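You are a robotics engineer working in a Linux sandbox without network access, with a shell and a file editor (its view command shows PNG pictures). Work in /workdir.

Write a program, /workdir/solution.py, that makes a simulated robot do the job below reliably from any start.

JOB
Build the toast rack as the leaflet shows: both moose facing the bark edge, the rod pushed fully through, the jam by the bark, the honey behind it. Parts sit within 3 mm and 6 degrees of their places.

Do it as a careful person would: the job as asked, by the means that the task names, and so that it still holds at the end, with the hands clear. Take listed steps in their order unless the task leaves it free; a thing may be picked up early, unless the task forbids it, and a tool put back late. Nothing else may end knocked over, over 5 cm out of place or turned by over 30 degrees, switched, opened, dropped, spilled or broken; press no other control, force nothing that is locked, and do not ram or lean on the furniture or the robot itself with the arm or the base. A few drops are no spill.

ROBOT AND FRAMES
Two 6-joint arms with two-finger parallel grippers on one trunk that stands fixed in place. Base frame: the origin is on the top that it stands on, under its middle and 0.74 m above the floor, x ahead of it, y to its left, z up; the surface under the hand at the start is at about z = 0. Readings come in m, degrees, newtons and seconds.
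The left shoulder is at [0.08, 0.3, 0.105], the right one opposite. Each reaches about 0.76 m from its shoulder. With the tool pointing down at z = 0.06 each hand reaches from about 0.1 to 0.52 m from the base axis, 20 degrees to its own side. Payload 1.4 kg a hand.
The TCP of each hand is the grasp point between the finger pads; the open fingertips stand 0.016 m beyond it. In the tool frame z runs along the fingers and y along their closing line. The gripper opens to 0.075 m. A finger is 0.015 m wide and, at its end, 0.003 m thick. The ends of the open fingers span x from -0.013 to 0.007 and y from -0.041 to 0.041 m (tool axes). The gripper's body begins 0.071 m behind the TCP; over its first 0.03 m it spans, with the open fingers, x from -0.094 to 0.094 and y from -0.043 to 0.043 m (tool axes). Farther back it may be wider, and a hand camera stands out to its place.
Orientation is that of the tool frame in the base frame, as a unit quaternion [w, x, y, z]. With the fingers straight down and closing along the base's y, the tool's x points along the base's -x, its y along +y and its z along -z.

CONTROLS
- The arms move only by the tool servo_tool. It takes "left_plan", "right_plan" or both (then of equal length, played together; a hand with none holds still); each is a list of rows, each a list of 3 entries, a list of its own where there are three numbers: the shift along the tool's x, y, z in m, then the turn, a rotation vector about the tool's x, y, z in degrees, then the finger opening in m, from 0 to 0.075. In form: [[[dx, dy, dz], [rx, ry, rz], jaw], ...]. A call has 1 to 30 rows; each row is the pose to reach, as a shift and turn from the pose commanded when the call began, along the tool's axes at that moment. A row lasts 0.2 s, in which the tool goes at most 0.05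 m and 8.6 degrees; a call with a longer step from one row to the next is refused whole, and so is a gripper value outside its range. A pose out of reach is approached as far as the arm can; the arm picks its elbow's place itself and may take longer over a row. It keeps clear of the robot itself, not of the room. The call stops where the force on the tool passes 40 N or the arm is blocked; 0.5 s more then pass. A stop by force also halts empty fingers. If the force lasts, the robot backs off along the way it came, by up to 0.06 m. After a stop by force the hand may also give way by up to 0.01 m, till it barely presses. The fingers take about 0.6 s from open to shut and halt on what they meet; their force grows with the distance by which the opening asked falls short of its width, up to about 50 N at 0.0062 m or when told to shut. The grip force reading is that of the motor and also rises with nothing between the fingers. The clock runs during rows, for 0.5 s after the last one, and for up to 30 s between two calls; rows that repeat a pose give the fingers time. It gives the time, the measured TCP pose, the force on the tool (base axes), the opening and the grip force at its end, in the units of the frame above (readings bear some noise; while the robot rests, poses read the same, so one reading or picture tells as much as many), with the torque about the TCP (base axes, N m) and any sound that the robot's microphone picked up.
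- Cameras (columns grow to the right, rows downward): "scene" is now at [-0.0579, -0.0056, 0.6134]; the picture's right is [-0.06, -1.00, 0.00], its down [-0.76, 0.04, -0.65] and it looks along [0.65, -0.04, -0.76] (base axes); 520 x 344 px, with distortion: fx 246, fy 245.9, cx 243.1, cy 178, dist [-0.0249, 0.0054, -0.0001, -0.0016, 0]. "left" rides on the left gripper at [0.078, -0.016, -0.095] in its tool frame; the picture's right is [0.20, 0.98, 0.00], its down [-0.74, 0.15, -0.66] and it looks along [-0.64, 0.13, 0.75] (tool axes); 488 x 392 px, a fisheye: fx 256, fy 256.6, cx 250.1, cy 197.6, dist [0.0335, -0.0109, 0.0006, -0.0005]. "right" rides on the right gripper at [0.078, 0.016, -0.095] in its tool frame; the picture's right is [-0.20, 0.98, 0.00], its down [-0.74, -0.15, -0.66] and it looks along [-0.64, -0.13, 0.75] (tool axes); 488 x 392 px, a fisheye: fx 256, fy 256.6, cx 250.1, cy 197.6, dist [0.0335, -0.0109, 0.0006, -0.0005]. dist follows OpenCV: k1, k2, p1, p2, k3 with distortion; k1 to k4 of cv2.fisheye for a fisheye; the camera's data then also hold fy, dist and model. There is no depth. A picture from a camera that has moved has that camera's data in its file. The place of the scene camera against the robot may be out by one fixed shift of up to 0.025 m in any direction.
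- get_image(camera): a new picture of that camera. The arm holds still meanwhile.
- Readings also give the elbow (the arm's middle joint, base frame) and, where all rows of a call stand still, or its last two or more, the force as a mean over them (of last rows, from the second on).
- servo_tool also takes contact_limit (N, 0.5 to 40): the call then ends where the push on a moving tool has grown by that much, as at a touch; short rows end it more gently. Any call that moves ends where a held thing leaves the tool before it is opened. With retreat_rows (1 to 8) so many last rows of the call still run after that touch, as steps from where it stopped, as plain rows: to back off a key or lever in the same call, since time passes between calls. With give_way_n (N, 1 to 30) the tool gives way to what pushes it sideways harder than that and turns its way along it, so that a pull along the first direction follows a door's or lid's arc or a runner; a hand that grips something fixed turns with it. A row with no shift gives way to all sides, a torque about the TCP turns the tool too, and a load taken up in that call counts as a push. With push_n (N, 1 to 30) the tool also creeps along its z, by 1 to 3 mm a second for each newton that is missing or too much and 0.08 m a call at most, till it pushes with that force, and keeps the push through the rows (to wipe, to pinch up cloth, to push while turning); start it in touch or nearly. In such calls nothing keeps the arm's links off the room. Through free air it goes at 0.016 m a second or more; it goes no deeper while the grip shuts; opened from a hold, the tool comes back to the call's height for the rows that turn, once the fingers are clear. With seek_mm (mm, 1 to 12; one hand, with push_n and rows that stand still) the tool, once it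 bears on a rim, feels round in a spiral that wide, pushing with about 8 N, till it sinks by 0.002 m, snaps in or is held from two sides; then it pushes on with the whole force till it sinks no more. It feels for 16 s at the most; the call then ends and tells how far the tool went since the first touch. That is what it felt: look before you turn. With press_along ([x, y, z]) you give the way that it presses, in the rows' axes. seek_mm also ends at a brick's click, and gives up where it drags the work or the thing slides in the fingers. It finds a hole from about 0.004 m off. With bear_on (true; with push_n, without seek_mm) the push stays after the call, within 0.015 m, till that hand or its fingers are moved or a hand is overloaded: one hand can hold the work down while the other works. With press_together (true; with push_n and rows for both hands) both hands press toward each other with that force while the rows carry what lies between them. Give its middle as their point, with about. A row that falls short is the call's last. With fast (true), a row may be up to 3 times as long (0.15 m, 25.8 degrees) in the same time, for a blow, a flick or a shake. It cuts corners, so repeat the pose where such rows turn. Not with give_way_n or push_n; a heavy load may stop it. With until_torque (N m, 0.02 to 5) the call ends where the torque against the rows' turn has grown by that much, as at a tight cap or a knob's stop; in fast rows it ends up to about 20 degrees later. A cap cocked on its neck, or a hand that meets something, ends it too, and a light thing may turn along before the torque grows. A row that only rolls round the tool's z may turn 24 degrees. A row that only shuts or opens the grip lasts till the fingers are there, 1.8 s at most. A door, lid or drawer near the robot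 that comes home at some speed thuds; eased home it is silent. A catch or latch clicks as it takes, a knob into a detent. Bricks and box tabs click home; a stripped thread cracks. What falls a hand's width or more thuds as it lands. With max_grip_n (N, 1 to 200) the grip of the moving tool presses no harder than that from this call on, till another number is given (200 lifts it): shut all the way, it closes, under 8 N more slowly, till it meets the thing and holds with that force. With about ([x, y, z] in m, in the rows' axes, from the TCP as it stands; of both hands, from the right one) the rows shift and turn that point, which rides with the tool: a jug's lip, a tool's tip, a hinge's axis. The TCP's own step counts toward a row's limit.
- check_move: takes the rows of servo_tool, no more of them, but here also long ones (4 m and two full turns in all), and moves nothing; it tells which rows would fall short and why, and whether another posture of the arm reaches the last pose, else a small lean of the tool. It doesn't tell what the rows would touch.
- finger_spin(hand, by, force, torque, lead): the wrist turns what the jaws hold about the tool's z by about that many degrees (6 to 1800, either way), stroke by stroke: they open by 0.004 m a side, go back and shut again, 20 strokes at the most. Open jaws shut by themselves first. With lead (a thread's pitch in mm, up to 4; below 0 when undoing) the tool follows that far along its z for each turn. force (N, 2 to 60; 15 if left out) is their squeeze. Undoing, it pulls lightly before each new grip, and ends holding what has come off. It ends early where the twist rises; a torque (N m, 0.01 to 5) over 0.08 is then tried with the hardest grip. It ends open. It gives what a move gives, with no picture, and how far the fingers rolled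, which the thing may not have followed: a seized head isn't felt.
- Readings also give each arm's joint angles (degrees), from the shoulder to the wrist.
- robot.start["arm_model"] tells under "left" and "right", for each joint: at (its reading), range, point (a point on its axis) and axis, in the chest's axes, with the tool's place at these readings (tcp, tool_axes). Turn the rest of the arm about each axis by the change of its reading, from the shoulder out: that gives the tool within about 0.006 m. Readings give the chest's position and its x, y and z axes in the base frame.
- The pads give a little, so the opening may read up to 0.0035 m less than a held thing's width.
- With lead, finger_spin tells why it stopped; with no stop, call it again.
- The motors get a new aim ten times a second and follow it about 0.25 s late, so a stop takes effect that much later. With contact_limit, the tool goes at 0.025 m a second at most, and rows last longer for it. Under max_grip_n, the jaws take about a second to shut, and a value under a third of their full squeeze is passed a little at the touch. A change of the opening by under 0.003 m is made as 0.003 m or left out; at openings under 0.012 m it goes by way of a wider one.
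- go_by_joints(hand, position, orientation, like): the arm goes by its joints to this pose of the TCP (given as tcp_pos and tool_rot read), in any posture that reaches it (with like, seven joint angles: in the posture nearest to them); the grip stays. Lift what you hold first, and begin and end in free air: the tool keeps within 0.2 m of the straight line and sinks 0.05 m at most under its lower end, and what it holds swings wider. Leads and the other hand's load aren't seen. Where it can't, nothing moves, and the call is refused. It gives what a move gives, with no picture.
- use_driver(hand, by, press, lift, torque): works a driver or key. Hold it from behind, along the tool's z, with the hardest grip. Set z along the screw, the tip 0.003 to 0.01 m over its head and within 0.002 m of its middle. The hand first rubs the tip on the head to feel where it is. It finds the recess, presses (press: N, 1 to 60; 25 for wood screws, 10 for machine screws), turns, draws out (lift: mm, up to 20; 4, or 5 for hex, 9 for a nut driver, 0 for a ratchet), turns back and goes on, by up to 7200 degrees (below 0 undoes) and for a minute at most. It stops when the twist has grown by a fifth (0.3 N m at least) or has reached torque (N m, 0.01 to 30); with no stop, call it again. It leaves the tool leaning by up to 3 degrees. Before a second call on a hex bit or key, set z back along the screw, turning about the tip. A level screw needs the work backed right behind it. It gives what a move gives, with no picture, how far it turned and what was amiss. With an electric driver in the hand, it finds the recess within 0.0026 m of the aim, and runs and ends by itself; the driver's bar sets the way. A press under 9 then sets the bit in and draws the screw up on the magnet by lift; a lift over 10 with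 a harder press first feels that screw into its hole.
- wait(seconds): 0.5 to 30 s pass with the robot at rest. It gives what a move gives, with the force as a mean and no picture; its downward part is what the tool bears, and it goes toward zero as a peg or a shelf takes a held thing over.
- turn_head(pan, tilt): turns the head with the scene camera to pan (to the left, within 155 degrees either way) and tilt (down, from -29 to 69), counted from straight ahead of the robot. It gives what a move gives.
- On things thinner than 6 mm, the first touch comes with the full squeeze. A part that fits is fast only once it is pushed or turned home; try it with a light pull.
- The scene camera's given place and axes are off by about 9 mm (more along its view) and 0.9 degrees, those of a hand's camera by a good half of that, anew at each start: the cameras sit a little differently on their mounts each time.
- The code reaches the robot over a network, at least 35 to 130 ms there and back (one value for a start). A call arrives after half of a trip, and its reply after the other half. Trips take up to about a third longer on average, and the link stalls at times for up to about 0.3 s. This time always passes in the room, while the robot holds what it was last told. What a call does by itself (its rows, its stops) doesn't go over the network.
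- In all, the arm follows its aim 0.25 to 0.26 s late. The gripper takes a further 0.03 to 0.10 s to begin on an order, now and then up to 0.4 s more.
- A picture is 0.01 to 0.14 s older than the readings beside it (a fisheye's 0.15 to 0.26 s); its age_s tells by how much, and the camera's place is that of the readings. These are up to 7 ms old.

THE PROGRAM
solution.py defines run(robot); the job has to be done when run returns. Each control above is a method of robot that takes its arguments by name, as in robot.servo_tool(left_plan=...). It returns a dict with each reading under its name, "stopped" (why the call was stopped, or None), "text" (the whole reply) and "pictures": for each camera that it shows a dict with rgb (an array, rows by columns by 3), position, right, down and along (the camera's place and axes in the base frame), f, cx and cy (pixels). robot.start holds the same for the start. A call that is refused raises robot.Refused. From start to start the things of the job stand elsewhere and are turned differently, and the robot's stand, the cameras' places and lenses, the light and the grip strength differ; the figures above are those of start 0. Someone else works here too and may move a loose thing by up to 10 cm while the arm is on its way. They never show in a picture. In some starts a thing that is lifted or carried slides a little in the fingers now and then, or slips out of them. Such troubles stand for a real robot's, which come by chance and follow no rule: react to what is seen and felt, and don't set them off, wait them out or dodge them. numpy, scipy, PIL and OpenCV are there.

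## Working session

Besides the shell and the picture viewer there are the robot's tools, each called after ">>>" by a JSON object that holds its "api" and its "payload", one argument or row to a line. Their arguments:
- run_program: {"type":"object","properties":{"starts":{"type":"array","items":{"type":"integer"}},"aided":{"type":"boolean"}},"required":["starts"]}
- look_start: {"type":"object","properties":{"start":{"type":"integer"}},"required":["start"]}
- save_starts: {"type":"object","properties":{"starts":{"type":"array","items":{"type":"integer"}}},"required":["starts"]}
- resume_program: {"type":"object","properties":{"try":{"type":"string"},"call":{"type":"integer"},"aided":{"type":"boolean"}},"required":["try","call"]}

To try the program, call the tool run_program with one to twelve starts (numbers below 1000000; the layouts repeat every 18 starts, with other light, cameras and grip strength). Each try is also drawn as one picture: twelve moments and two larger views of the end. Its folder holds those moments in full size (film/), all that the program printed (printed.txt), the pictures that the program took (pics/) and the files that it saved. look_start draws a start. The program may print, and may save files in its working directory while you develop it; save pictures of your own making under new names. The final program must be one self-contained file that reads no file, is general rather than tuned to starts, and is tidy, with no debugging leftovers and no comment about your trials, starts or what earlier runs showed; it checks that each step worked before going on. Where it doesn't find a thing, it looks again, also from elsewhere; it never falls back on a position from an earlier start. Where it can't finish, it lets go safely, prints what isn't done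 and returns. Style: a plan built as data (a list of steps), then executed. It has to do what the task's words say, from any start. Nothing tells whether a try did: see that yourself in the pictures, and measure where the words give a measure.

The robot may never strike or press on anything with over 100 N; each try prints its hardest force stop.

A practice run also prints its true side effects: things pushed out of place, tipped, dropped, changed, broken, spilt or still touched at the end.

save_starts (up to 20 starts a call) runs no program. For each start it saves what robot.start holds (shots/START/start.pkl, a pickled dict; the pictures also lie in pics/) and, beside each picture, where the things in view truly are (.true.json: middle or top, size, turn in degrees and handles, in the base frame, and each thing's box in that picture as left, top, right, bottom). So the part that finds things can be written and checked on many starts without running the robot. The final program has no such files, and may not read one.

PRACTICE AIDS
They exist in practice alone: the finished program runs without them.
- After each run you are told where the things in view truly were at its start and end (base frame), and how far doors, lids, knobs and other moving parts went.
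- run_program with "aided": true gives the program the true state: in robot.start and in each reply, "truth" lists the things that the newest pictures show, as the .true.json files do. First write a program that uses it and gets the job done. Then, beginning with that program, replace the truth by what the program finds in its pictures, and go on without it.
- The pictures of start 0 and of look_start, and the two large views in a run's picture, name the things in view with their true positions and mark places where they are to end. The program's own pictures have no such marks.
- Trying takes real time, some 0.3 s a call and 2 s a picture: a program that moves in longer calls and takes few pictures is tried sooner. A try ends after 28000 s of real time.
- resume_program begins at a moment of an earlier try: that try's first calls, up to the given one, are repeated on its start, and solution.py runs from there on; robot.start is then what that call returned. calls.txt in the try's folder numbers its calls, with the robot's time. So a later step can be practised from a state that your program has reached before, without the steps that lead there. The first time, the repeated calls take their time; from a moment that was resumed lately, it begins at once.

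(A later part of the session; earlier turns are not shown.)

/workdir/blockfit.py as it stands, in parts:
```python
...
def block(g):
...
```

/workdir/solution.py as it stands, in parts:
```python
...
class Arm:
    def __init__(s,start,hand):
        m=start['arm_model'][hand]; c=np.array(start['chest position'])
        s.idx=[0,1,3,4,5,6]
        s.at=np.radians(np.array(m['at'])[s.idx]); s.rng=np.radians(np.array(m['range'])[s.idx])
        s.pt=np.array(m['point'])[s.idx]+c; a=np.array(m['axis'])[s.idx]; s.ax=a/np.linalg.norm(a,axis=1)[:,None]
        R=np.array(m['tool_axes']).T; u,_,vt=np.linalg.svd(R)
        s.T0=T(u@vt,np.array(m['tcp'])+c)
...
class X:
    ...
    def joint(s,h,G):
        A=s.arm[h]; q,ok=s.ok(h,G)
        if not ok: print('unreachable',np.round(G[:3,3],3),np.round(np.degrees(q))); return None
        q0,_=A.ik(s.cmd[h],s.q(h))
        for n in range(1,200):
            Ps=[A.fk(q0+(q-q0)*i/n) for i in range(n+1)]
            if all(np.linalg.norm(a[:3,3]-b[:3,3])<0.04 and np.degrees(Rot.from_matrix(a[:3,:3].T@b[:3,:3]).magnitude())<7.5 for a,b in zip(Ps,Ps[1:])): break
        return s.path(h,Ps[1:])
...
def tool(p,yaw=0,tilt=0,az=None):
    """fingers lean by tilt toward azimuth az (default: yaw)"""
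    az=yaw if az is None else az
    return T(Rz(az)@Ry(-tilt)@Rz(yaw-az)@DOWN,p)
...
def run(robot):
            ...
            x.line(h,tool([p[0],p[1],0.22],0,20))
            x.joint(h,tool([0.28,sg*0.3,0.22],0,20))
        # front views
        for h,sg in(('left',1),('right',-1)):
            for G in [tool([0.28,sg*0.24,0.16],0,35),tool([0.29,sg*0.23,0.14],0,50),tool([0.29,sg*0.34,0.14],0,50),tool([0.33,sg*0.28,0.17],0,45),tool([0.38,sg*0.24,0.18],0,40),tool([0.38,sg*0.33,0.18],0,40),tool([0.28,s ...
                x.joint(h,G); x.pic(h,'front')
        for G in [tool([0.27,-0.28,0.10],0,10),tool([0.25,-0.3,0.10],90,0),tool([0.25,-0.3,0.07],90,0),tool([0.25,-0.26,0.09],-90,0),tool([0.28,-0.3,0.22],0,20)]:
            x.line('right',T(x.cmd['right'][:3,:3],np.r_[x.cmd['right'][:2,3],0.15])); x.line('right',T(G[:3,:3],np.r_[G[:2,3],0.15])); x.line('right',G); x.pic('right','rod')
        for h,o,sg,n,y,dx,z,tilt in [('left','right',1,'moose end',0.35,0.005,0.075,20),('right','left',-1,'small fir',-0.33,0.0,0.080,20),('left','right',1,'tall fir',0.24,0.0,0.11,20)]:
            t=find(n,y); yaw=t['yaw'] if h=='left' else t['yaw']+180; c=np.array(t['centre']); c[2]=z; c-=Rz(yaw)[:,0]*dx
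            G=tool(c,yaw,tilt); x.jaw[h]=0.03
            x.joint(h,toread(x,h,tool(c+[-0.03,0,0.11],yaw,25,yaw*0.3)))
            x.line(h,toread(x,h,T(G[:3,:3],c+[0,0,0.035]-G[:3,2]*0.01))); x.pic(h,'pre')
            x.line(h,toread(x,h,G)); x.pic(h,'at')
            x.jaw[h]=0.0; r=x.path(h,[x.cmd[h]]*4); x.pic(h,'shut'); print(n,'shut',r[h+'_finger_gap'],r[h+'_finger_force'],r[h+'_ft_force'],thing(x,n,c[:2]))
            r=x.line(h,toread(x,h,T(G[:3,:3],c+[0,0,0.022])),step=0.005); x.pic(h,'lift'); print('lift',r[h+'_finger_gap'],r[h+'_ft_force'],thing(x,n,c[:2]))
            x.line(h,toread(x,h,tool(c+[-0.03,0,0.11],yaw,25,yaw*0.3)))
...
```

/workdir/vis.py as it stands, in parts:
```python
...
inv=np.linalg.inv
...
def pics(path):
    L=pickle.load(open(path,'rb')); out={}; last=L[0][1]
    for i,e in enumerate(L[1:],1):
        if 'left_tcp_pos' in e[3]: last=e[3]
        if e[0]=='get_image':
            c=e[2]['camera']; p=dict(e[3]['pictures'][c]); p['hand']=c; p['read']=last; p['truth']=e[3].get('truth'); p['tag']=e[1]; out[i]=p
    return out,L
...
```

```bash
cd /workdir; cat > t2.py <<'E'
from vis import *
o=[];o2=[]
for s,h in [(0,'left'),(0,'right'),(1,'left'),(2,'left'),(5,'left'),(7,'left'),(8,'left'),(9,'left'),(12,'left'),(13,'left'),(15,'left'),(17,'left')]:
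    st=pickle.load(open(f'shots/{s}/start.pkl','rb')); im=st['pictures'][h]['rgb'][::-1,::-1]
    f=np.log(cv2.GaussianBlur(im.astype(np.float32),(0,0),.8)+6); a=f[...,0]-f[...,1]; b=f[...,1]-f[...,2]
    H=np.zeros((392,392,3)); n=np.zeros((392,392))
    ia=np.clip((a+.7)/2.2*392,0,391).astype(int); ib=np.clip(391-(b+.3)/2.4*392,0,391).astype(int)
    np.add.at(H,(ib,ia),im); np.add.at(n,(ib,ia),1); H=np.where(n[...,None]>0,H/np.maximum(n,1)[...,None],255).astype(np.uint8)
    for v in (-.5,0,.5,1): x=int((v+.7)/2.2*392); H[::4,x]=(0,0,255)
    for v in (0,.5,1,1.5): y=int(391-(v+.3)/2.4*392); H[y,::4]=(0,0,255)
    o.append(np.hstack([cv2.resize(im,(300,240),interpolation=cv2.INTER_AREA),cv2.resize(H,(300,240),interpolation=cv2.INTER_AREA)])[...,::-1])
cv2.imwrite('v/a.png',np.vstack([np.hstack(o[r*3:r*3+3]) for r in range(4)]))
E
python t2.py
```

```text
(no output)
```

View /workdir/v/a.png

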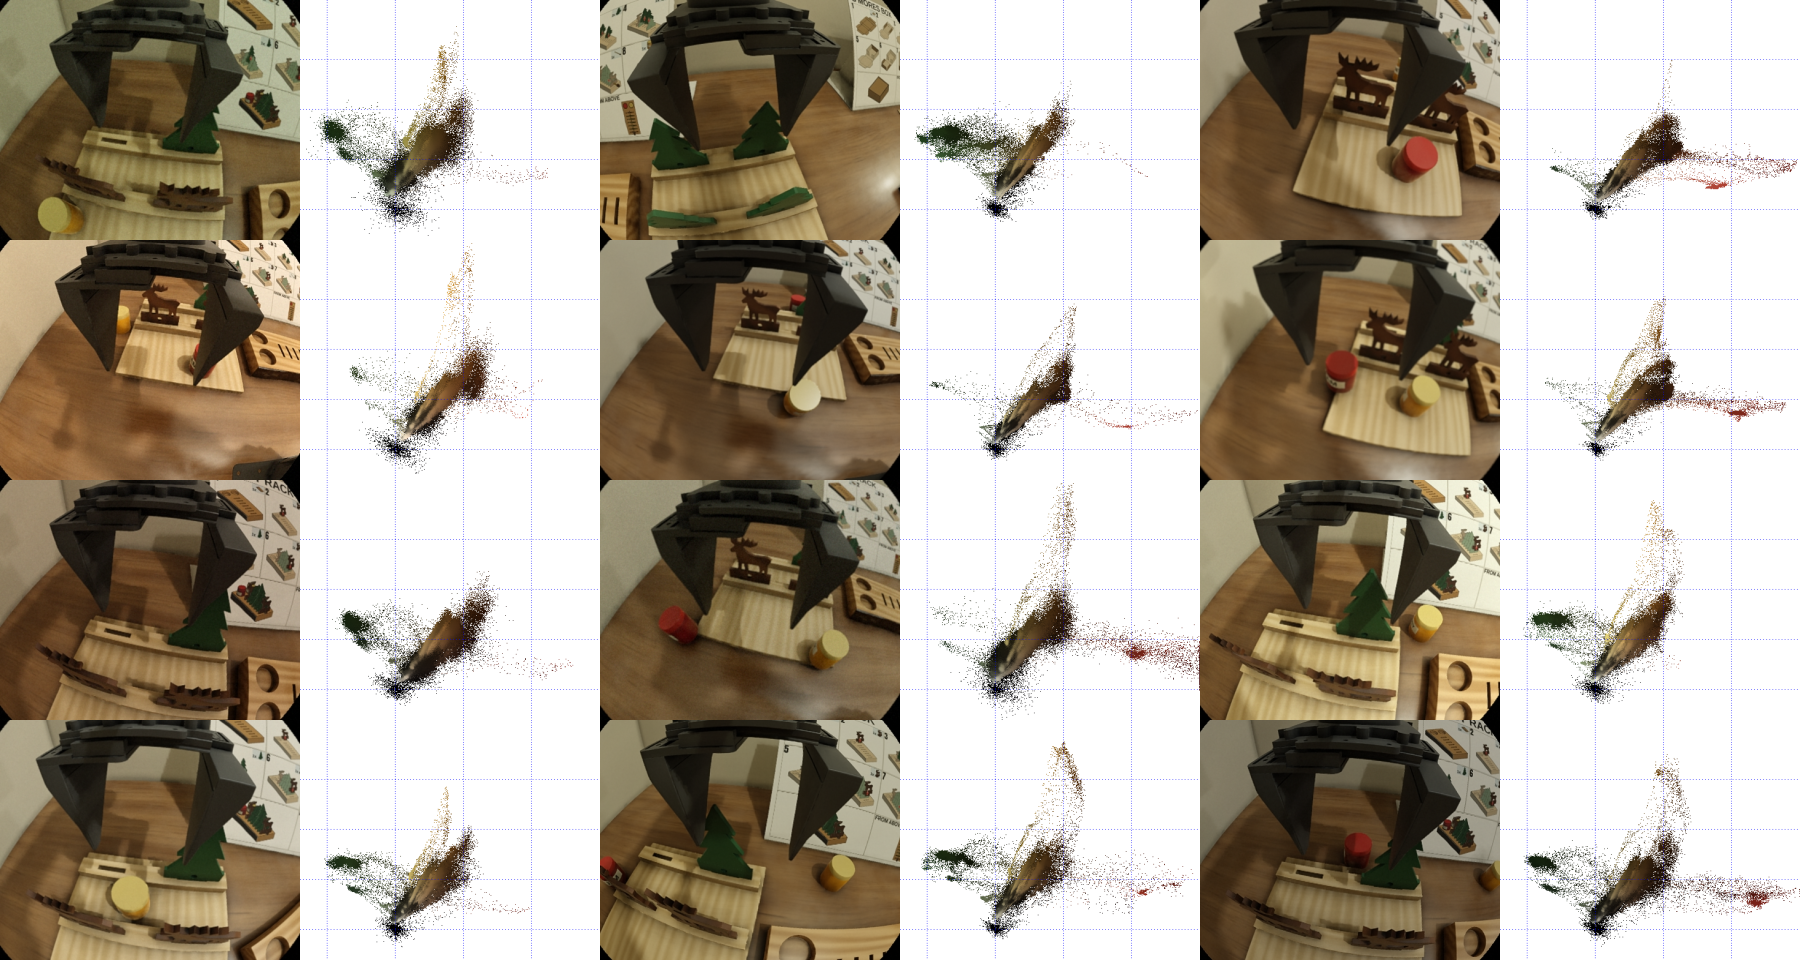

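```bash
mkdir -p /workdir/src; cd /workdir/src; cat > a_kit.py <<'E'
"""Builds the toast rack: panels into the block, the rod through them, the jars into the wells.

Lengths are millimetres, poses are 4 x 4 matrices, and twists are (shift, rotation vector).
The hand cameras fit outlines of the known parts; one Kalman filter turns those fits into the
places of the parts and the errors of the arms.
"""
from collections import namedtuple

import cv2
import numpy as np
from numpy.linalg import inv, norm
from scipy.spatial.transform import Rotation

HANDS = ("left", "right")


class Trouble(Exception):
    """A step did not work."""


# ---------------------------------------------------------------- geometry

def frame(rotation=np.eye(3), origin=(0, 0, 0)):
    """Poses from rotations and origins, either of which may be a stack."""
    rotation, origin = np.asarray(rotation, float), np.asarray(origin, float)
    pose = np.zeros(np.broadcast_shapes(rotation.shape[:-2], origin.shape[:-1]) + (4, 4))
    pose[..., :3, :3], pose[..., :3, 3], pose[..., 3, 3] = rotation, origin, 1
    return pose


def shift(x=0.0, y=0.0, z=0.0):
    return frame(origin=np.stack(np.broadcast_arrays(x, y, z), -1))


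def turn(axis, degrees):
    angle = np.radians(degrees)
    i, j = {"x": (1, 2), "y": (2, 0), "z": (0, 1)}[axis]
    pose = frame(origin=np.zeros(np.shape(angle) + (3,)))
    pose[..., i, i] = pose[..., j, j] = np.cos(angle)
    pose[..., j, i], pose[..., i, j] = np.sin(angle), -np.sin(angle)
    return pose


def from_twist(twist):
    twist = np.asarray(twist, float)
    return frame(Rotation.from_rotvec(twist[..., 3:]).as_matrix(), twist[..., :3])


def to_twist(pose):
    return np.concatenate([pose[..., :3, 3], Rotation.from_matrix(pose[..., :3, :3]).as_rotvec()], -1)


def adjoint(pose):
    """Takes a twist in the axes of the pose to the axes that the pose is given in."""
    rotation = pose[:3, :3]
    return np.block([[rotation, np.cross(pose[:3, 3], rotation.T).T], [np.zeros((3, 3)), rotation]])


def apply(pose, points):
    return np.asarray(points, float) @ np.swapaxes(pose[..., :3, :3], -1, -2) + pose[..., None, :3, 3]


def unit(vectors):
    return vectors / (norm(vectors, axis=-1, keepdims=True) + 1e-12)


def spread(millimetres, degrees):
    """Standard deviations of a twist."""
    return np.r_[np.broadcast_to(millimetres, 3), np.radians(np.broadcast_to(degrees, 3))]


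def along(corners, spacing, closed=True):
    """Points and directions at the middles of equal pieces of the sides of a polygon."""
    corners = np.asarray(corners, float)
    points, directions = [], []
    for a, b in zip(corners, np.roll(corners, -1, 0) if closed else corners[1:]):
        count = max(1, round(norm(b - a) / spacing))
        points += [a + (b - a) * (k + 0.5) / count for k in range(count)]
        directions += [unit(b - a)] * count
    return np.array(points), np.array(directions)


DOWN = turn("y", 180)


# ---------------------------------------------------------------- shapes

PALE, DARK, GREEN, BROWN, RED, YELLOW = range(6)

Outline = namedtuple("Outline", "points directions outward tones")


def subset(outline, keep):
    return Outline(*(column[keep] for column in outline))


class Section:
    """Signed distance to a plane polygon."""

    def __init__(self, corners):
        corners = np.asarray(corners, float)
        self.low, self.high = corners.min(0) - 40, corners.max(0) + 40
        image = np.zeros(((self.high - self.low) * 2 + 2).astype(int)[::-1], np.uint8)
        cv2.fillPoly(image, [np.round((corners - self.low) * 2).astype(np.int32)], 1)
        outside, inside = (cv2.distanceTransform(part, cv2.DIST_L2, 5) for part in (1 - image, image))
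        self.field = (outside - inside) / 2

    def distance(self, u, v):
        near_u, near_v = np.clip(u, self.low[0], self.high[0]), np.clip(v, self.low[1], self.high[1])
        inner = self.field[((near_v - self.low[1]) * 2 + 0.5).astype(int), ((near_u - self.low[0]) * 2 + 0.5).astype(int)]
        return inner + np.hypot(u - near_u, v - near_v)


class Solid:
    """A polyhedron made of rings of corners, joined by quadrilaterals and capped at both ends."""

    def __init__(self, rings, tones):
        self.corners = rings.reshape(-1, 3)
        self.middle = (self.corners.min(0) + self.corners.max(0)) / 2
        self.radius = norm(self.corners - self.middle, axis=1).max()
        self.tones = set(tones)
        index = np.arange(len(self.corners)).reshape(rings.shape[:2])
        onward = np.roll(index, -1, 1)
        bands = np.stack([index[:-1], onward[:-1], onward[1:], index[1:]], -1).reshape(-1, 4)
        self.faces = [index[0, ::-1], index[-1], *bands]
        normals = np.array([np.cross(self.corners[f], self.corners[np.roll(f, -1)]).sum(0) for f in self.faces])
        volume = sum(normal @ self.corners[f[0]] for f, normal in zip(self.faces, normals))
        normals = unit(normals) * np.sign(volume)
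        sides = {}
        for face, normal in zip(self.faces, normals):
            for a, b in zip(face, np.roll(face, -1)):
                sides.setdefault((min(a, b), max(a, b)), []).append(normal)
        columns = []
        for (a, b), pair in sides.items():
            points, directions = along(self.corners[[a, b]], 2.0, closed=False)
            count = len(points)
            columns.append((points, directions, np.tile(pair, (count, 1, 1)), np.full(count, tones[a // rings.shape[1]])))
        self.points, self.directions, self.normals, self.point_tones = map(np.concatenate, zip(*columns))
        self.cloud = self.points[np.unique(np.round(self.points / 7), axis=0, return_index=True)[1]]

    def outline(self, eye):
        """The edges that part faces turned to the eye from faces turned away."""
        facing = np.einsum("nki,ni->nk", self.normals, eye - self.points) > 0
        rim = facing[:, 0] != facing[:, 1]
        outward = unit(np.cross(self.directions[rim], self.points[rim] - eye))
        outward *= np.sign((outward * self.normals[rim].sum(1)).sum(1))[:, None]
        return Outline(self.points[rim], self.directions[rim], outward, self.point_tones[rim])


class Prism(Solid):
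    """A polygon in x and z, drawn out along y."""

    def __init__(self, corners, width, tone):
        self.polygon, self.width, self.section = np.array(corners, float), width, Section(corners)
        ring = np.concatenate([np.linspace(a, b, int(norm(b - a) // 25) + 1, endpoint=False)
                               for a, b in zip(self.polygon, np.roll(self.polygon, -1, 0))])
        super().__init__(np.array([np.insert(ring, 1, y, 1) for y in (-width / 2, width / 2)]), [tone] * 2)

    def distance(self, points):
        flat = self.section.distance(points[..., 0], points[..., 2])
        side = np.abs(points[..., 1]) - self.width / 2
        return np.hypot(np.maximum(flat, 0), np.maximum(side, 0)) + np.minimum(np.maximum(flat, side), 0)


class Lathe(Solid):
    """A profile of (radius, z, tone), turned about z."""

    def __init__(self, profile):
        radii, heights, tones = np.array(profile).T
        self.section = Section(np.c_[np.r_[radii, -radii[::-1]], np.r_[heights, heights[::-1]]])
        angles = np.arange(32) * np.pi / 16
        rings = [np.c_[r * np.cos(angles), r * np.sin(angles), np.full(32, z)] for r, z in zip(radii, heights)]
        super().__init__(np.array(rings), tones.astype(int))

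    def distance(self, points):
        return self.section.distance(np.hypot(points[..., 0], points[..., 1]), points[..., 2])


# ---------------------------------------------------------------- the kit

# Block: the origin is the middle of its top, x leads away from the bark and y towards the wells.
BLOCK_HEIGHT = 34.0
SLOTS = [shift(1.0, 42.5 - 26.0 * k) for k in range(7)]
WELLS = {"jam": (-28.0, 97.5), "honey": (30.0, 97.5)}
WELL_RADIUS, WELL_DEPTH = 22.05, 14.0

# Panels: the origin is the middle of the root of the tab, x leads away from the head and z up.
TAB_WIDTH, TAB_DEPTH, THICKNESS, HOLE_HEIGHT = 40.0, 14.0, 6.0, 12.0


class Block(Prism):
    """The slotted block, known by the rims of its pale top."""

    def __init__(self):
        super().__init__([(-59, 0), (-59, -BLOCK_HEIGHT), (61, -BLOCK_HEIGHT), (61, 0)], 265.0, PALE)
        box = np.array([(1, 1), (1, -1), (-1, -1), (-1, 1)])
        angles = -np.arange(36) * np.pi / 18
        holes = [box * (20.4, 3.45) + slot[:2, 3] for slot in SLOTS]
        holes += [np.c_[np.cos(angles), np.sin(angles)] * WELL_RADIUS / np.cos(np.pi / 36) + at for at in WELLS.values()]
        rims = [along(hole, 3.5) for hole in holes] + [along(box[::-1] * (60, 132.5) + (1, 0), 8.0)]
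        points, directions = (np.insert(np.concatenate(column), 2, 0, 1) for column in zip(*rims))
        self.rims = Outline(points, directions, np.cross(directions, (0, 0, 1)), np.full(len(points), PALE))

    def outline(self, eye):
        return self.rims


def panel(figure, tone):
    half = TAB_WIDTH / 2
    foot = [(-40, 22), (-40, 0), (-half, 0), (-half, -TAB_DEPTH), (half, -TAB_DEPTH), (half, 0), (40, 0), (40, 22)]
    return Prism(foot + figure, THICKNESS, tone)


def fir(top):
    tiers = [(37.0, 0.0), (18.0, 0.333), (27.5, 0.333), (11.0, 0.655), (18.5, 0.655)]
    side = [(x, 22 + part * (top - 22)) for x, part in tiers]
    return panel(side + [(0, top)] + [(-x, z) for x, z in side[::-1]], GREEN)


MOOSE = panel([(31.5, 22), (31.5, 43), (37, 54), (28, 58.5), (7, 57.5), (-6, 60.5), (-13.5, 69), (-12.5, 74.5),
               (-1, 73.5), (10.5, 79), (12, 84), (6, 81.5), (2.5, 87), (-1.5, 82.5), (-5.5, 89), (-10, 83), (-15, 89),
               (-16.5, 78.5), (-23.5, 78.5), (-24, 89), (-29, 83), (-35, 90), (-34.5, 79), (-28.5, 73.5),
               (-37.5, 63.5), (-35.5, 59), (-26, 59.5), (-22.5, 43), (-22.5, 22)], BROWN)
SMALL_FIR, MEDIUM_FIR, TALL_FIR = fir(78.0), fir(98.0), fir(118.0)
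BLOCK = Block()

# Parts boards: the origin is the middle of the underside, and two rails run along y.
BOARD = Prism([(-125, 0), (125, 0), (125, 10), (103, 10), (103, 26), (77, 26), (77, 10), (18, 10), (18, 26),
               (-8, 26), (-8, 10), (-125, 10)], 230.0, PALE)

# Rod: the origin is the inner face of the knob, and z leads to the point.
ROD_LENGTH, KNOB_LENGTH = 172.0, 22.0
ROD = Lathe([(9, -KNOB_LENGTH, BROWN), (9, 0, BROWN), (3.75, 0, YELLOW), (3.75, 40, YELLOW), (3.75, 80, YELLOW),
             (3.75, 120, YELLOW), (3.75, ROD_LENGTH - 10, YELLOW), (1.5, ROD_LENGTH, YELLOW)])

# Jars: the origin is the middle, and z leads to the lid.
JAR_HEIGHT = 49.0


def jar(tone):
    return Lathe([(20.5, -24.5, tone), (20.5, 14, tone), (21.5, 14, tone), (21.5, 24.5, tone)])


def seat(x, y):
    return shift(x, y, 26.5) @ turn("z", -90)


# What each board brings, and where on it.
PACKING = {
    "moose board": {"first moose": (MOOSE, seat(5, 57.8)), "second moose": (MOOSE, seat(5, -57.8)),
                    "tall fir": (TALL_FIR, seat(90, -57.8))},
    "fir board": {"first small fir": (SMALL_FIR, seat(5, 57.8)), "second small fir": (SMALL_FIR, seat(5, -57.8)),
                  "first medium fir": (MEDIUM_FIR, seat(90, 57.8)), "second medium fir": (MEDIUM_FIR, seat(90, -57.8)),
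                  "rod": (ROD, shift(-95, -75, 27) @ turn("x", -90))},
}
JARS = {"jam": jar(RED), "honey": jar(YELLOW)}

E
cat > b_arm.py <<'E'

# ---------------------------------------------------------------- arms and hands

# One finger, with y counted outward from its pad: elbow, knee, tip outside, tip inside, heel, far edge.
FINGER = np.array([(6.9, 24.5, -52.9), (6.9, 7.4, -12.0), (6.8, 2.6, 15.4), (5.7, 0.3, 16.1), (-7.9, -0.4, 11.5),
                   (-53.6, 2.6, -38.9)])
FINGER_ROOT = np.array([(7, 5.5, -66), (7, 25.5, -66), (-70, 5.5, -71), (-66, 25.5, -71)])
OPEN = 75.0


class Fingers:
    """The outline of a hand's fingers as its own camera sees them."""

    faces, tones = (), {DARK}

    def __init__(self, gap):
        self.gap = gap

    def outline(self, eye):
        parts = []
        for side in (1, -1):
            corners = (FINGER + (0, self.gap / 2, 0)) * (1, side, 1)
            for k, outward in enumerate([(0, side, 0), (0, side, 0), (0, 0, 1), (0, -side, 0), (0, -side, 0)]):
                if k < 3 or self.gap / 2 - eye[1] * side > 6:
                    points, directions = along(corners[k:k + 2], 3.0, closed=False)
                    keep = slice(1, -1) if len(points) > 2 else slice(None)
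                    parts += [(p, d, outward, DARK) for p, d in zip(points[keep], directions[keep])]
        return Outline(*map(np.array, zip(*parts)))


def hand_parts(gap):
    """The corners of the convex pieces of a hand that its camera sees."""
    tip = np.r_[FINGER[1:5], [(-30, 1, -12), (-26, 7.4, -12)]]
    wedge = np.r_[FINGER[[0, 1, 5]], tip[-2:], [(7, 1, -12), (-50, 24.5, -53)], FINGER_ROOT]
    fingers = [(piece + (0, gap / 2, 0)) * (1, side, 1) for piece in (tip, wedge) for side in (1, -1)]
    body = np.array([(x, y, z) for x in (10, -94) for y in (-48, 48) for z in (-66, -101)])
    return fingers + [body]


class Arm:
    """Kinematics of one arm; joint angles are degrees and may be stacks."""

    def __init__(self, start, hand):
        model = start["arm_model"][hand]
        moving = [k for k, axis in enumerate(model["axis"]) if any(axis)]
        at = np.array(model["at"])[moving]
        self.low, self.high = np.array(model["range"])[moving].T
        points = (np.array(model["point"] + [model["tcp"]])[moving + [-1]] + start["chest position"]) * 1000
        axes = np.array(model["axis"])[moving]
        self.base = points[0] * (1, 1, 0)
        plane = apply(turn("z", at[0]), points - self.base)
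        self.shoulder = plane[1] * (1, 0, 1)
        upper, fore = np.diff(plane[1:4], axis=0)
        self.upper, self.fore = norm(upper), norm(fore)
        self.crook = np.degrees(np.arctan2(fore[0], fore[2])) - at[1] - at[2]
        wrist = points[4] + axes[4] * ((points[5] - points[4]) @ axes[4])
        self.drop = norm(wrist - points[3])
        self.tool = np.array(model["tool_axes"]) @ (points[6] - wrist) * (1, 0, 1)

    def links(self, q):
        """The frames at the six joints, and the tool."""
        q = np.moveaxis(np.asarray(q, float), -1, 0)
        steps = [shift(*self.base) @ turn("z", -q[0]), shift(*self.shoulder) @ turn("y", q[1]),
                 shift(z=self.upper) @ turn("y", q[2] + self.crook),
                 shift(z=self.fore) @ turn("y", q[3] - self.crook - 180),
                 shift(z=-self.drop) @ turn("x", q[4] - 90), turn("z", q[5]), DOWN @ shift(*self.tool)]
        frames = steps[:1]
        for step in steps[1:]:
            frames.append(frames[-1] @ step)
        return frames

    def pose(self, q):
        return self.links(q)[-1]

    def jacobian(self, q):
        """Twist of the tool, in base axes, for each degree of each joint."""
        axes = [(0, 0, -1), (0, 1, 0), (0, 1, 0), (0, 1, 0), (1, 0, 0), (0, 0, 1)]
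        return np.radians([adjoint(link)[:, 3:] @ axis for link, axis in zip(self.links(q), axes)]).T

    def joints(self, pose):
        """Joint angles for a tool pose; not a number where it is beyond reach."""
        wrist = pose[..., :3, 3] - pose[..., :3, :3] @ self.tool - self.base
        swing = np.degrees(np.arctan2(wrist[..., 1], wrist[..., 0]))
        r = turn("z", -swing) @ pose @ DOWN
        pitch = np.arctan2(r[..., 0, 2], r[..., 2, 2])
        lean = np.degrees(np.arcsin(np.clip(-r[..., 1, 2], -1, 1)))
        roll = np.degrees(np.arctan2(r[..., 1, 0], r[..., 1, 1]))
        out = np.hypot(wrist[..., 0], wrist[..., 1]) + self.drop * np.sin(pitch) - self.shoulder[0]
        up = wrist[..., 2] + self.drop * np.cos(pitch) - self.shoulder[2]
        with np.errstate(invalid="ignore"):
            bend = np.arccos((out ** 2 + up ** 2 - self.upper ** 2 - self.fore ** 2) / (2 * self.upper * self.fore))
        lift = np.degrees(np.arctan2(out, up) - np.arctan2(self.fore * np.sin(bend), self.upper + self.fore * np.cos(bend)))
        elbow = np.degrees(bend) - self.crook
        return np.stack([-swing, lift, elbow, np.degrees(pitch) + 180 - lift - elbow, lean + 90, roll], -1)

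    def leeway(self, q):
        """Degrees that are left to the nearest joint stop or to the stretched arm."""
        room = np.minimum(q - self.low, self.high - q).min(-1)
        return np.nan_to_num(np.minimum(room, q[..., 2] + self.crook - 15), nan=-99)

    def error_terms(self, q):
        """Shapes that the difference between true and read joint angles takes: zero, gearing and sag."""
        links = self.links(q)
        weight = apply(links[5], [(0, 0, -40)])[..., 0, :]
        sag = [np.cross(weight - link[..., :3, 3], (0, 0, -1))[..., None, :] @ link[..., :3, axis, None]
               for link, axis in zip(links, (2, 1, 1, 1, 0, 2))]
        sag = np.stack(sag, -1)[..., 0, 0, :] / (1, 300, 250, 100, 100, 1)
        return np.stack([np.ones_like(sag), (q - np.array([0, 15, 100, 55, 90, 0])) / 60, sag - (0, 1, 1, 0, 0, 0)], -2)

E
cat > c_see.py <<'E'

# ---------------------------------------------------------------- pictures

def camera_pose(data):
    axes = Rotation.from_matrix(np.array([data["right"], data["down"], data["along"]]).T)
    return frame(axes.as_matrix(), np.array(data["position"]) * 1000)


def sample(image, pixels):
    """Bilinear values of an image at any array of pixels."""
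    flat = pixels.reshape(-1, 2).astype(np.float32)
    grid = np.concatenate([flat, np.zeros((-len(flat) % 512, 2), np.float32)]).reshape(-1, 512, 2)
    values = cv2.remap(image, grid, None, cv2.INTER_LINEAR, borderMode=cv2.BORDER_REPLICATE)
    return values.reshape((-1,) + image.shape[2:])[:len(flat)].reshape(pixels.shape[:-1] + image.shape[2:])


class Picture:
    """One picture of a hand's fisheye camera, with the joint angles and opening it was taken at."""

    def __init__(self, data, hand, joints, gap):
        self.hand, self.joints, self.gap = hand, joints, gap
        self.focal, self.centre = np.array([data["f"], data["fy"]]), np.array([data["cx"], data["cy"]])
        self.bending = np.r_[data["dist"][::-1], 1]
        self.rgb = cv2.GaussianBlur(data["rgb"].astype(np.float32), (0, 0), 0.6)
        r, g, b = np.moveaxis(np.log(self.rgb + 6), -1, 0)
        light = 0.4 * r + 0.45 * g + 0.15 * b
        self.tones = {PALE: light / 0.5, DARK: -light / 0.7, GREEN: (g - r) / 0.4, BROWN: (1.5 * (r - g) - g) / 0.6,
                      RED: (r - g) / 0.5, YELLOW: (g - b - 1.5 * np.abs(r - g - 0.15)) / 0.3}
        rows, columns = np.indices(light.shape)
        self.lens = (np.hypot(columns - self.centre[0], rows - self.centre[1]) < self.focal[0] * 1.03).astype(np.uint8)
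        self.lens[:4] = self.lens[-4:] = self.lens[:, :4] = self.lens[:, -4:] = 0
        self.clear = self.lens

    def project(self, points):
        radius = np.hypot(points[..., 0], points[..., 1]) + 1e-9
        angle = np.arctan2(radius, points[..., 2])
        scale = angle * np.polyval(self.bending, np.minimum(angle, 1.4) ** 2) / radius
        return points[..., :2] * scale[..., None] * self.focal + self.centre

    def rays(self, pixels):
        plane = (pixels - self.centre) / self.focal
        radius = norm(plane, axis=-1, keepdims=True)
        angle = radius
        for _ in range(4):
            angle = radius / np.polyval(self.bending, angle ** 2)
        return np.concatenate([unit(plane) * np.sin(angle), np.cos(angle)], -1)

    def mask_hand(self, tool):
        """Marks what the hand hides; tool is its pose in the camera's frame."""
        hidden = np.zeros_like(self.lens)
        for corners in hand_parts(self.gap):
            points = apply(tool, corners)
            flat = (points[:, :2] / np.maximum(points[:, 2:], 5)).astype(np.float32)
            rim = along(points[cv2.convexHull(flat, returnPoints=False)[:, 0]], 2.0)[0]
            cv2.fillPoly(hidden, [np.round(self.project(rim)).astype(np.int32)], 1)
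        self.clear = self.lens * (1 - cv2.dilate(hidden, np.ones((7, 7), np.uint8)))

    @staticmethod
    def within(mask, pixels):
        u, v = np.moveaxis(np.round(pixels).astype(int), -1, 0)
        return mask[np.clip(v, 0, mask.shape[0] - 1), np.clip(u, 0, mask.shape[1] - 1)] > 0

    def tone(self, tones, pixels, blur=0.0):
        """Tone maps at the pixels; the last axis but one runs with tones."""
        values = np.zeros(pixels.shape[:-1], np.float32)
        for tone in set(tones):
            image = cv2.GaussianBlur(self.tones[tone], (0, 0), blur) if blur else self.tones[tone]
            values[..., tones == tone] = sample(image, pixels[..., tones == tone, :])
        return values

    def trace(self, outline, pose):
        """Pixels of an outline and its outward normals there; pose is the thing's in the camera's frame."""
        pixels, ahead, beside = (self.project(apply(pose, outline.points + step))
                                 for step in (0, outline.directions * 0.1, outline.outward * 0.1))
        normals = unit(ahead - pixels)[:, ::-1] * (-1, 1)
        return pixels, normals * np.sign(((beside - pixels) * normals).sum(1))[:, None]

    def outline(self, shape, pose):
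        """The evenly spaced part of a shape's outline that neither the hand nor the shape itself hides."""
        outline = shape.outline(inv(pose)[:3, 3])
        pixels, normals = self.trace(outline, pose)
        keep = self.within(self.lens if isinstance(shape, Fingers) else self.clear, pixels)
        if keep.any() and not isinstance(shape, (Fingers, Block)):
            cover = np.zeros(np.multiply(self.lens.shape, 2), np.uint8)
            corners = np.round(self.project(apply(pose, shape.corners)) * 16).astype(np.int32)
            for face in shape.faces:
                cv2.fillPoly(cover, [corners[face]], 1, shift=3)
            for depth, covered in ((-1.2, True), (1.2, False), (2.5, False)):
                keep &= self.within(cover, (pixels + normals * depth) * 2) == covered
        cells = np.c_[np.round(pixels / 3), np.round(normals)][keep]
        return subset(outline, np.flatnonzero(keep)[np.unique(cells, axis=0, return_index=True)[1]])

    def edges(self, pixels, normals, tones, reach):
        """For each pixel: how far out along its normal the edge lies, and whether there is one."""
        steps = np.arange(-reach - 2, reach + 2.1, 0.5)
        lines = pixels + normals * steps[:, None, None] + normals[:, ::-1] * (-1, 1) * np.array([-1, 0, 1])[:, None, None, None]
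        colour, tone = sample(self.rgb, lines).mean(0), self.tone(tones, lines).mean(0)
        slope = norm(colour[5:-1] - colour[1:-5], axis=-1)
        before, here, after = slope[:-2], slope[1:-1], slope[2:]
        drop, steps = tone[1:-7] - tone[7:-1], steps[4:-4]
        merit = (here >= before) * (here > after) * (drop > 0.25) * np.sqrt(here) * np.minimum(drop, 1)
        best = np.argmax(merit * np.exp(-(steps[:, None] / reach) ** 2), 0), np.arange(len(pixels))
        refined = 0.25 * (before - after)[best] / np.minimum((before - 2 * here + after)[best], -1e-6)
        return steps[best[0]] + np.clip(refined, -0.25, 0.25), merit[best] > 0

    def sensitivity(self, outline, pose, normals):
        """Pixels that each outline point moves along its normal for a twist of the thing."""
        steps = spread(0.01, 0.005)
        moved = self.project(apply(pose @ from_twist(np.diag(steps)), outline.points))
        return (((moved - self.project(apply(pose, outline.points))) * normals).sum(-1) / steps[:, None]).T


Fit = namedtuple("Fit", "twist information count share")


def fit_outline(picture, shape, pose, cov, visible):
    """Fits a shape whose pose in the camera's frame is known within cov, a covariance of its twist."""
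    rng = np.random.default_rng(0)
    twist, scatter, prior = np.zeros(6), cov * 2, inv(cov)
    for _ in range(7):
        now = pose @ from_twist(twist)
        outline = visible(picture.outline(shape, now), twist)
        if len(outline.points) < 12:
            return Fit(twist, None, 0, 0.0)
        pixels, normals = picture.trace(outline, now)
        slopes = picture.sensitivity(outline, now, normals)
        doubt = np.sqrt(np.einsum("ni,ij,nj->n", slopes, scatter, slopes).mean())
        if doubt < 1.2:
            break
        few = rng.permutation(len(pixels))[:120]
        trials = twist + rng.normal(size=(900, 6)) @ np.linalg.cholesky(scatter).T
        moved = picture.project(apply(pose @ from_twist(trials), outline.points[few]))
        width = np.clip(doubt * 0.35, 1.5, 5)
        inner, outer = picture.tone(outline.tones[few], np.array([moved - normals[few] * width, moved + normals[few] * width]), width * 0.4)
        scores = np.clip(inner - outer, -0.5, 1).mean(1) - 0.004 * np.einsum("ni,ij,nj->n", trials, prior, trials)
        best = np.argsort(-scores)[:25]
        twist = trials[best[:6]].mean(0)
        scatter = np.cov(trials[best].T) + scatter * 0.05
    for reach in (3.5, 2.5, 2.0, 2.0):
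        now = pose @ from_twist(twist)
        pixels, normals = picture.trace(outline, now)
        slopes = picture.sensitivity(outline, now, normals)
        offsets, found = picture.edges(pixels, normals, outline.tones, reach)
        step = np.zeros(6)
        for _ in range(4):
            misses = offsets - slopes @ step
            weights = found / (1 + (misses / (reach * 0.25)) ** 2) / (0.35 ** 2 * (1 + found.sum() / 25))
            information = slopes.T @ (slopes * weights[:, None])
            step = np.linalg.solve(information + prior, slopes.T @ (weights * offsets) - prior @ twist)
        twist = twist + step
    good = found & (np.abs(misses) < 0.9)
    return Fit(twist, information, int(good.sum()), good.mean())

E
cat > d_belief.py <<'E'

# ---------------------------------------------------------------- what is believed

class Thing:
    """A frame that rides on a parent, with the rows of its twist in the filter."""

    def __init__(self, parent, local, shape, rows):
        self.parent, self.local, self.shape, self.rows = parent, local, shape, rows


class Belief:
    """Kalman filter over the places of all things and the errors of both arms."""

    ERROR = np.array([[1.5, 1.5, 1.5, 2.0, 2.0, 2.5], [0.3, 0.3, 0.3, 0.5, 0.5, 0.5], [0.01, 0.6, 0.6, 0.6, 0.6, 0.01],
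                      [0.15, 0.15, 0.15, 0.2, 0.2, 0.3]])

    def __init__(self, arms):
        self.arms, self.things, self.cov = arms, {}, np.zeros((0, 0))
        self.errors = {hand: np.zeros_like(self.ERROR) for hand in arms}
        self.rows = {hand: self.grow(self.ERROR.ravel()) for hand in arms}
        self.joints = {}

    def grow(self, sigma):
        size = len(self.cov)
        self.cov = np.pad(self.cov, (0, len(sigma)))
        self.cov[size:, size:] = np.diag(sigma ** 2)
        return slice(size, len(self.cov))

    def put(self, name, parent, local, sigma, shape=None):
        """Enters a thing, or forgets where it was and enters it anew."""
        if name not in self.things:
            self.things[name] = Thing(parent, local, shape, self.grow(sigma))
        thing = self.things[name]
        thing.parent, thing.local = parent, local
        self.cov[thing.rows], self.cov[:, thing.rows] = 0, 0
        self.loosen(name, sigma)

    def loosen(self, name, sigma):
        rows = self.things[name].rows
        self.cov[rows, rows] += np.diag(sigma ** 2)

    def hand_over(self, name, parent):
        """Lets a thing ride on another parent from where it is."""
        (pose, old), (above, new), thing = self.locate(name), self.locate(parent), self.things[name]
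        change = np.eye(len(self.cov))
        change[thing.rows] = adjoint(inv(pose)) @ (old - new)
        self.cov = change @ self.cov @ change.T
        thing.parent, thing.local = parent, inv(above) @ pose

    def note_joints(self, hand, joints):
        """Takes new joint readings; the play that was seen in the joints fades as they move."""
        travel = np.abs(joints - self.joints.get(hand, joints))
        kept = np.exp(-travel.mean() / 30 - travel / 40 - 0.08 * np.minimum(travel / 0.3, 1))
        rows = np.arange(len(self.cov))[self.rows[hand]][-6:]
        self.errors[hand][-1] *= kept
        self.cov[rows] *= kept[:, None]
        self.cov[:, rows] *= kept
        self.cov[rows, rows] += (1 - kept ** 2) * self.ERROR[-1] ** 2
        self.joints[hand] = joints

    def joint_error(self, hand, joints):
        return (self.arms[hand].error_terms(joints) * self.errors[hand][:-1]).sum(-2) + self.errors[hand][-1]

    def true_joints(self, hand):
        return self.joints[hand] + self.joint_error(hand, self.joints[hand])

    def locate(self, name):
        """The pose of a frame, and its twist in base axes for each row of the filter."""
        if name is None:
            return np.eye(4), np.zeros((6, len(self.cov)))
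        if name in self.arms:
            arm, joints = self.arms[name], self.true_joints(name)
            terms = np.r_[arm.error_terms(self.joints[name]), np.ones((1, 6))]
            slopes = np.zeros((6, len(self.cov)))
            slopes[:, self.rows[name]] = (arm.jacobian(joints)[:, None] * terms).reshape(6, -1)
            return arm.pose(joints), slopes
        thing = self.things[name]
        pose, slopes = self.locate(thing.parent)
        pose = pose @ thing.local
        slopes[:, thing.rows] += adjoint(pose)
        return pose, slopes

    def pose(self, name):
        if name in self.things:
            return self.pose(self.things[name].parent) @ self.things[name].local
        return self.arms[name].pose(self.true_joints(name)) if name else np.eye(4)

    def relative(self, name, other):
        """The pose of a frame in another, and its twist in its own axes for each row of the filter."""
        (pose, slopes), (base, base_slopes) = self.locate(name), self.locate(other)
        return inv(base) @ pose, adjoint(inv(pose)) @ (slopes - base_slopes)

    def correct(self, slopes, cov, twist, information):
        """Takes in a fit: the twist found under the prior cov, and the information that it adds."""
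        gain = self.cov @ slopes.T
        change = gain @ np.linalg.solve(cov, twist)
        self.cov = self.cov - gain @ np.linalg.solve(np.eye(6) + information @ cov, information) @ gain.T
        self.cov = (self.cov + self.cov.T) / 2
        for hand, rows in self.rows.items():
            self.errors[hand] += change[rows].reshape(self.ERROR.shape)
        for thing in self.things.values():
            thing.local = thing.local @ from_twist(change[thing.rows])

    def solids(self, but=()):
        """Names, shapes and inverse poses of the things that take up room."""
        return [(name, thing.shape, inv(self.pose(name))) for name, thing in self.things.items()
                if isinstance(thing.shape, Solid) and name not in but]

    def camera(self, picture):
        """Goes back to the moment of a picture and gives the pose of its camera."""
        self.note_joints(picture.hand, picture.joints)
        picture.mask_hand(inv(self.things[picture.hand + " camera"].local))
        return self.pose(picture.hand + " camera")

    def unhidden(self, name, eye):
        """A filter for a thing's outline: drops what lies behind other things or before things of its own tone."""
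        pose, others = self.pose(name), self.solids(but=[name])
        tones = self.things[name].shape.tones - {PALE}

        def visible(outline, twist):
            points = apply(pose @ from_twist(twist), outline.points)
            rays, lengths = unit(points - eye), norm(points - eye, axis=1)
            keep = np.ones(len(points), bool)
            for _, shape, back in others:
                start, ways = apply(back, [eye])[0], rays @ back[:3, :3].T
                nearest = ways @ (shape.middle - start)
                near = np.flatnonzero(keep & (norm(start + ways * nearest[:, None] - shape.middle, axis=1) < shape.radius + 3))
                depths = nearest[near, None] + np.arange(-shape.radius, shape.radius, 4.0)
                counted = (depths > 0) & ((depths < lengths[near, None] + 1) | bool(shape.tones & tones))
                margin = 0.0 if PALE in shape.tones else 2.0
                keep[near] = ~(counted & (shape.distance(start + ways[near, None] * depths[..., None]) < margin)).any(1)
            return subset(outline, keep)
        return visible

    def observe(self, picture, name, least=0.5):
        """Fits a thing in a picture and believes the fit if so large a share of its outline is there."""
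        eye = self.camera(picture)[:3, 3]
        pose, slopes = self.relative(name, picture.hand + " camera")
        cov = slopes @ self.cov @ slopes.T + np.diag(spread(0.1, 0.05) ** 2)
        if name.endswith("fingers"):
            fit = fit_outline(picture, Fingers(picture.gap), pose, cov, lambda outline, _: outline)
        else:
            fit = fit_outline(picture, self.things[name].shape, pose, cov, self.unhidden(name, eye))
        if fit.count < 15 or fit.share < least or fit.twist @ np.linalg.solve(cov, fit.twist) > 50:
            return False
        self.correct(slopes, cov, fit.twist, fit.information)
        return True

E
cd ..; cat > build.sh <<'E'
#!/bin/bash
# usage: build.sh [dev]   -> lib.py (all modules) and solution.py
cd /workdir
cat src/[a-y]_*.py > lib.py
if [ "$1" = dev ]; then cat lib.py src/z_dev.py $2 > solution.py; elif [ "$1" = final ]; then cp lib.py solution.py; fi
E
chmod +x build.sh; ./build.sh
cat > t3.py <<'E'
import time; t=time.time()
from lib import *
import pickle
np.set_printoptions(precision=3,suppress=True,linewidth=200)
print(time.time()-t)
for s in (0,1,5):
    st=pickle.load(open(f'shots/{s}/start.pkl','rb'))
    for h in HANDS:
        A=Arm(st,h); q=np.array(st[h+'_joint angles'])[[0,1,3,4,5,6]]
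        w,x,y,z=st[h+'_tool_rot']; P=frame(Rotation.from_quat([x,y,z,w]).as_matrix(),np.array(st[h+'_tcp_pos'])*1000)
        print(A.base,A.shoulder,A.upper,A.fore,A.crook,A.drop,A.tool); print(A.joints(P)-q, np.abs(A.pose(A.joints(P))-P).max(), (inv(P)@camera_pose(st['pictures'][h]))[:3,3])
print(A.error_terms(q), st['pictures']['left'].keys(), st['pictures']['left']['position'],st['pictures']['left']['right'])
E
python t3.py
```

```text
0.43241047859191895
[ 60.2 299.8   0. ] [ 20.   -0.  104.9] 264.021078703955 252.2453963901026 -13.757902645841163 73.97926907403175 [ 43.947  -0.    166.334]
[-0.021  0.008  0.06   0.017 -0.014  0.008] 5.684341886080802e-14 [ 78.673 -16.077 -95.825]
[  60.2 -300.2    0. ] [ 20.    0.  104.9] 264.06296597592024 252.20793008944028 -13.744281768324072 74.02896489996574 [ 43.95    0.    166.252]
[-0.424 -0.055  0.007  0.062  0.215 -0.853] 2.842170943040401e-14 [ 77.957  16.878 -94.71 ]
[ 60.  300.1   0. ] [ 20.053  -0.    104.9  ] 263.98367373760067 252.27054921254683 -13.766390983713052 73.99209812876092 [ 44.014  -0.    166.297]
[ 0.065 -0.13   0.092  0.004  0.022  0.065] 7.105427357601002e-14 [ 76.985 -15.815 -96.157]
[  60.  -299.9    0. ] [ 19.999   0.    104.9  ] 264.01460186891177 252.2196265162567 -13.75696417588739 73.97511032647027 [ 43.949  -0.    166.343]
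[-0.487  0.005 -0.057  0.037  0.429 -0.602] 5.684341886080802e-14 [ 78.242  15.723 -94.894]
[ 60.1 300.2   0. ] [ 19.997  -0.    104.9  ] 264.01100355856386 252.2126285498012 -13.750659030043991 73.92651213614394 [ 43.983   0.    166.332]
[ 0.004 -0.    -0.033  0.11  -0.015  0.033] 2.842170943040401e-14 [ 78.658 -16.008 -96.242]
[  60.1 -299.8    0. ] [ 19.999   0.    104.9  ] 264.01460186891177 252.31864774526665 -13.75452318856393 74.0262573697692 [ 44.047  -0.    166.231]
[-0.372 -0.114  0.134 -0.065  0.428 -0.587] 1.1368683772161603e-13 [ 77.466  16.923 -94.799]
[[ 1.     1.     1.     1.     1.     1.   ]
 [ 0.003  0.165 -0.453  0.45  -0.003  0.005]
 [ 0.     0.209  0.006  0.006  0.001 -0.   ]] dict_keys(['position', 'right', 'down', 'along', 'f', 'cx', 'cy', 'fy', 'dist', 'model', 'age_s', 'rgb']) [0.091 0.518 0.228] [-0.206  0.979  0.007]
```

```bash
cd /workdir; sed -i 's/plane = apply(turn("z", at\[0\]), points - self.base)/plane = apply(turn("z", -at[0] * axes[0, 2]), points - self.base)/' src/b_arm.py; ./build.sh; cat > t3.py <<'E'
from lib import *
import pickle
from vis import pics
np.set_printoptions(precision=3,suppress=True,linewidth=200)
def tp(r,h):
    w,x,y,z=r[h+'_tool_rot']; return frame(Rotation.from_quat([x,y,z,w]).as_matrix(),np.array(r[h+'_tcp_pos'])*1000)
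for run in ('004_start0','004_start4','005_start0'):
    P,L=pics(f'runs/{run}/log.pkl')
    for h in HANDS:
        K=np.array([to_twist(inv(tp(p['read'],h))@camera_pose(p)) for p in P.values() if p['hand']==h])*[1,1,1,57.3,57.3,57.3]
        print(run,h,K.mean(0),K.std(0)); 
    print(K[:7,:3].T)
for h in HANDS:
    K=[]
    for s in range(18):
        st=pickle.load(open(f'shots/{s}/start.pkl','rb')); K.append(to_twist(inv(tp(st,h))@camera_pose(st['pictures'][h]))*[1,1,1,57.3,57.3,57.3])
    print(h,np.mean(K,0),np.std(K,0))
print([(p['position'],p['read']['left_tcp_pos']) for p in list(P.values())[:2]])
E
python t3.py
```

```text
004_start0 left [ 78.084 -16.245 -96.185 -34.348 -27.956  74.732] [0.307 0.387 0.257 0.056 0.088 0.07 ]
004_start0 right [ 77.942  16.536 -94.559 -29.533 -36.257  96.849] [0.409 0.34  0.17  0.065 0.06  0.056]
[[ 78.093  78.06   78.06   78.06   78.06   78.386  78.486]
 [ 16.527  16.927  16.827  16.827  16.827  16.703  16.307]
 [-94.567 -94.661 -94.661 -94.661 -94.661 -94.75  -94.482]]
004_start4 left [ 78.207 -16.252 -96.136 -34.351 -27.886  74.665] [0.419 0.48  0.252 0.09  0.106 0.087]
004_start4 right [ 77.908  16.533 -94.574 -29.541 -36.129  96.808] [0.438 0.237 0.265 0.12  0.075 0.047]
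[[ 78.131  78.037  78.037  78.037  78.037  78.317  78.09 ]
 [ 16.627  16.627  16.527  16.527  16.527  16.692  16.47 ]
 [-94.617 -94.583 -94.583 -94.583 -94.583 -94.834 -94.044]]
005_start0 left [ 77.401 -16.508 -96.013 -34.367 -27.985  74.705] [0.433 0.367 0.342 0.066 0.06  0.045]
005_start0 right [ 77.661  16.439 -94.551 -29.509 -36.251  96.844] [0.404 0.35  0.295 0.043 0.067 0.045]
[[ 78.207  78.311  78.048  77.505  77.743  78.221  78.126]
 [ 16.946  16.835  16.551  16.733  17.     16.341  16.62 ]
 [-94.691 -94.915 -94.911 -95.242 -94.578 -94.573 -94.797]]
left [ 78.174 -16.216 -95.932 -34.357 -27.938  74.722] [0.441 0.433 0.271 0.05  0.076 0.078]
right [ 77.935  16.442 -94.771 -29.468 -36.227  96.806] [0.371 0.439 0.118 0.062 0.088 0.068]
[(array([0.161, 0.225, 0.195]), [0.2797, 0.24, 0.1601]), (array([0.166, 0.214, 0.143]), [0.2898, 0.2298, 0.1396])]
```

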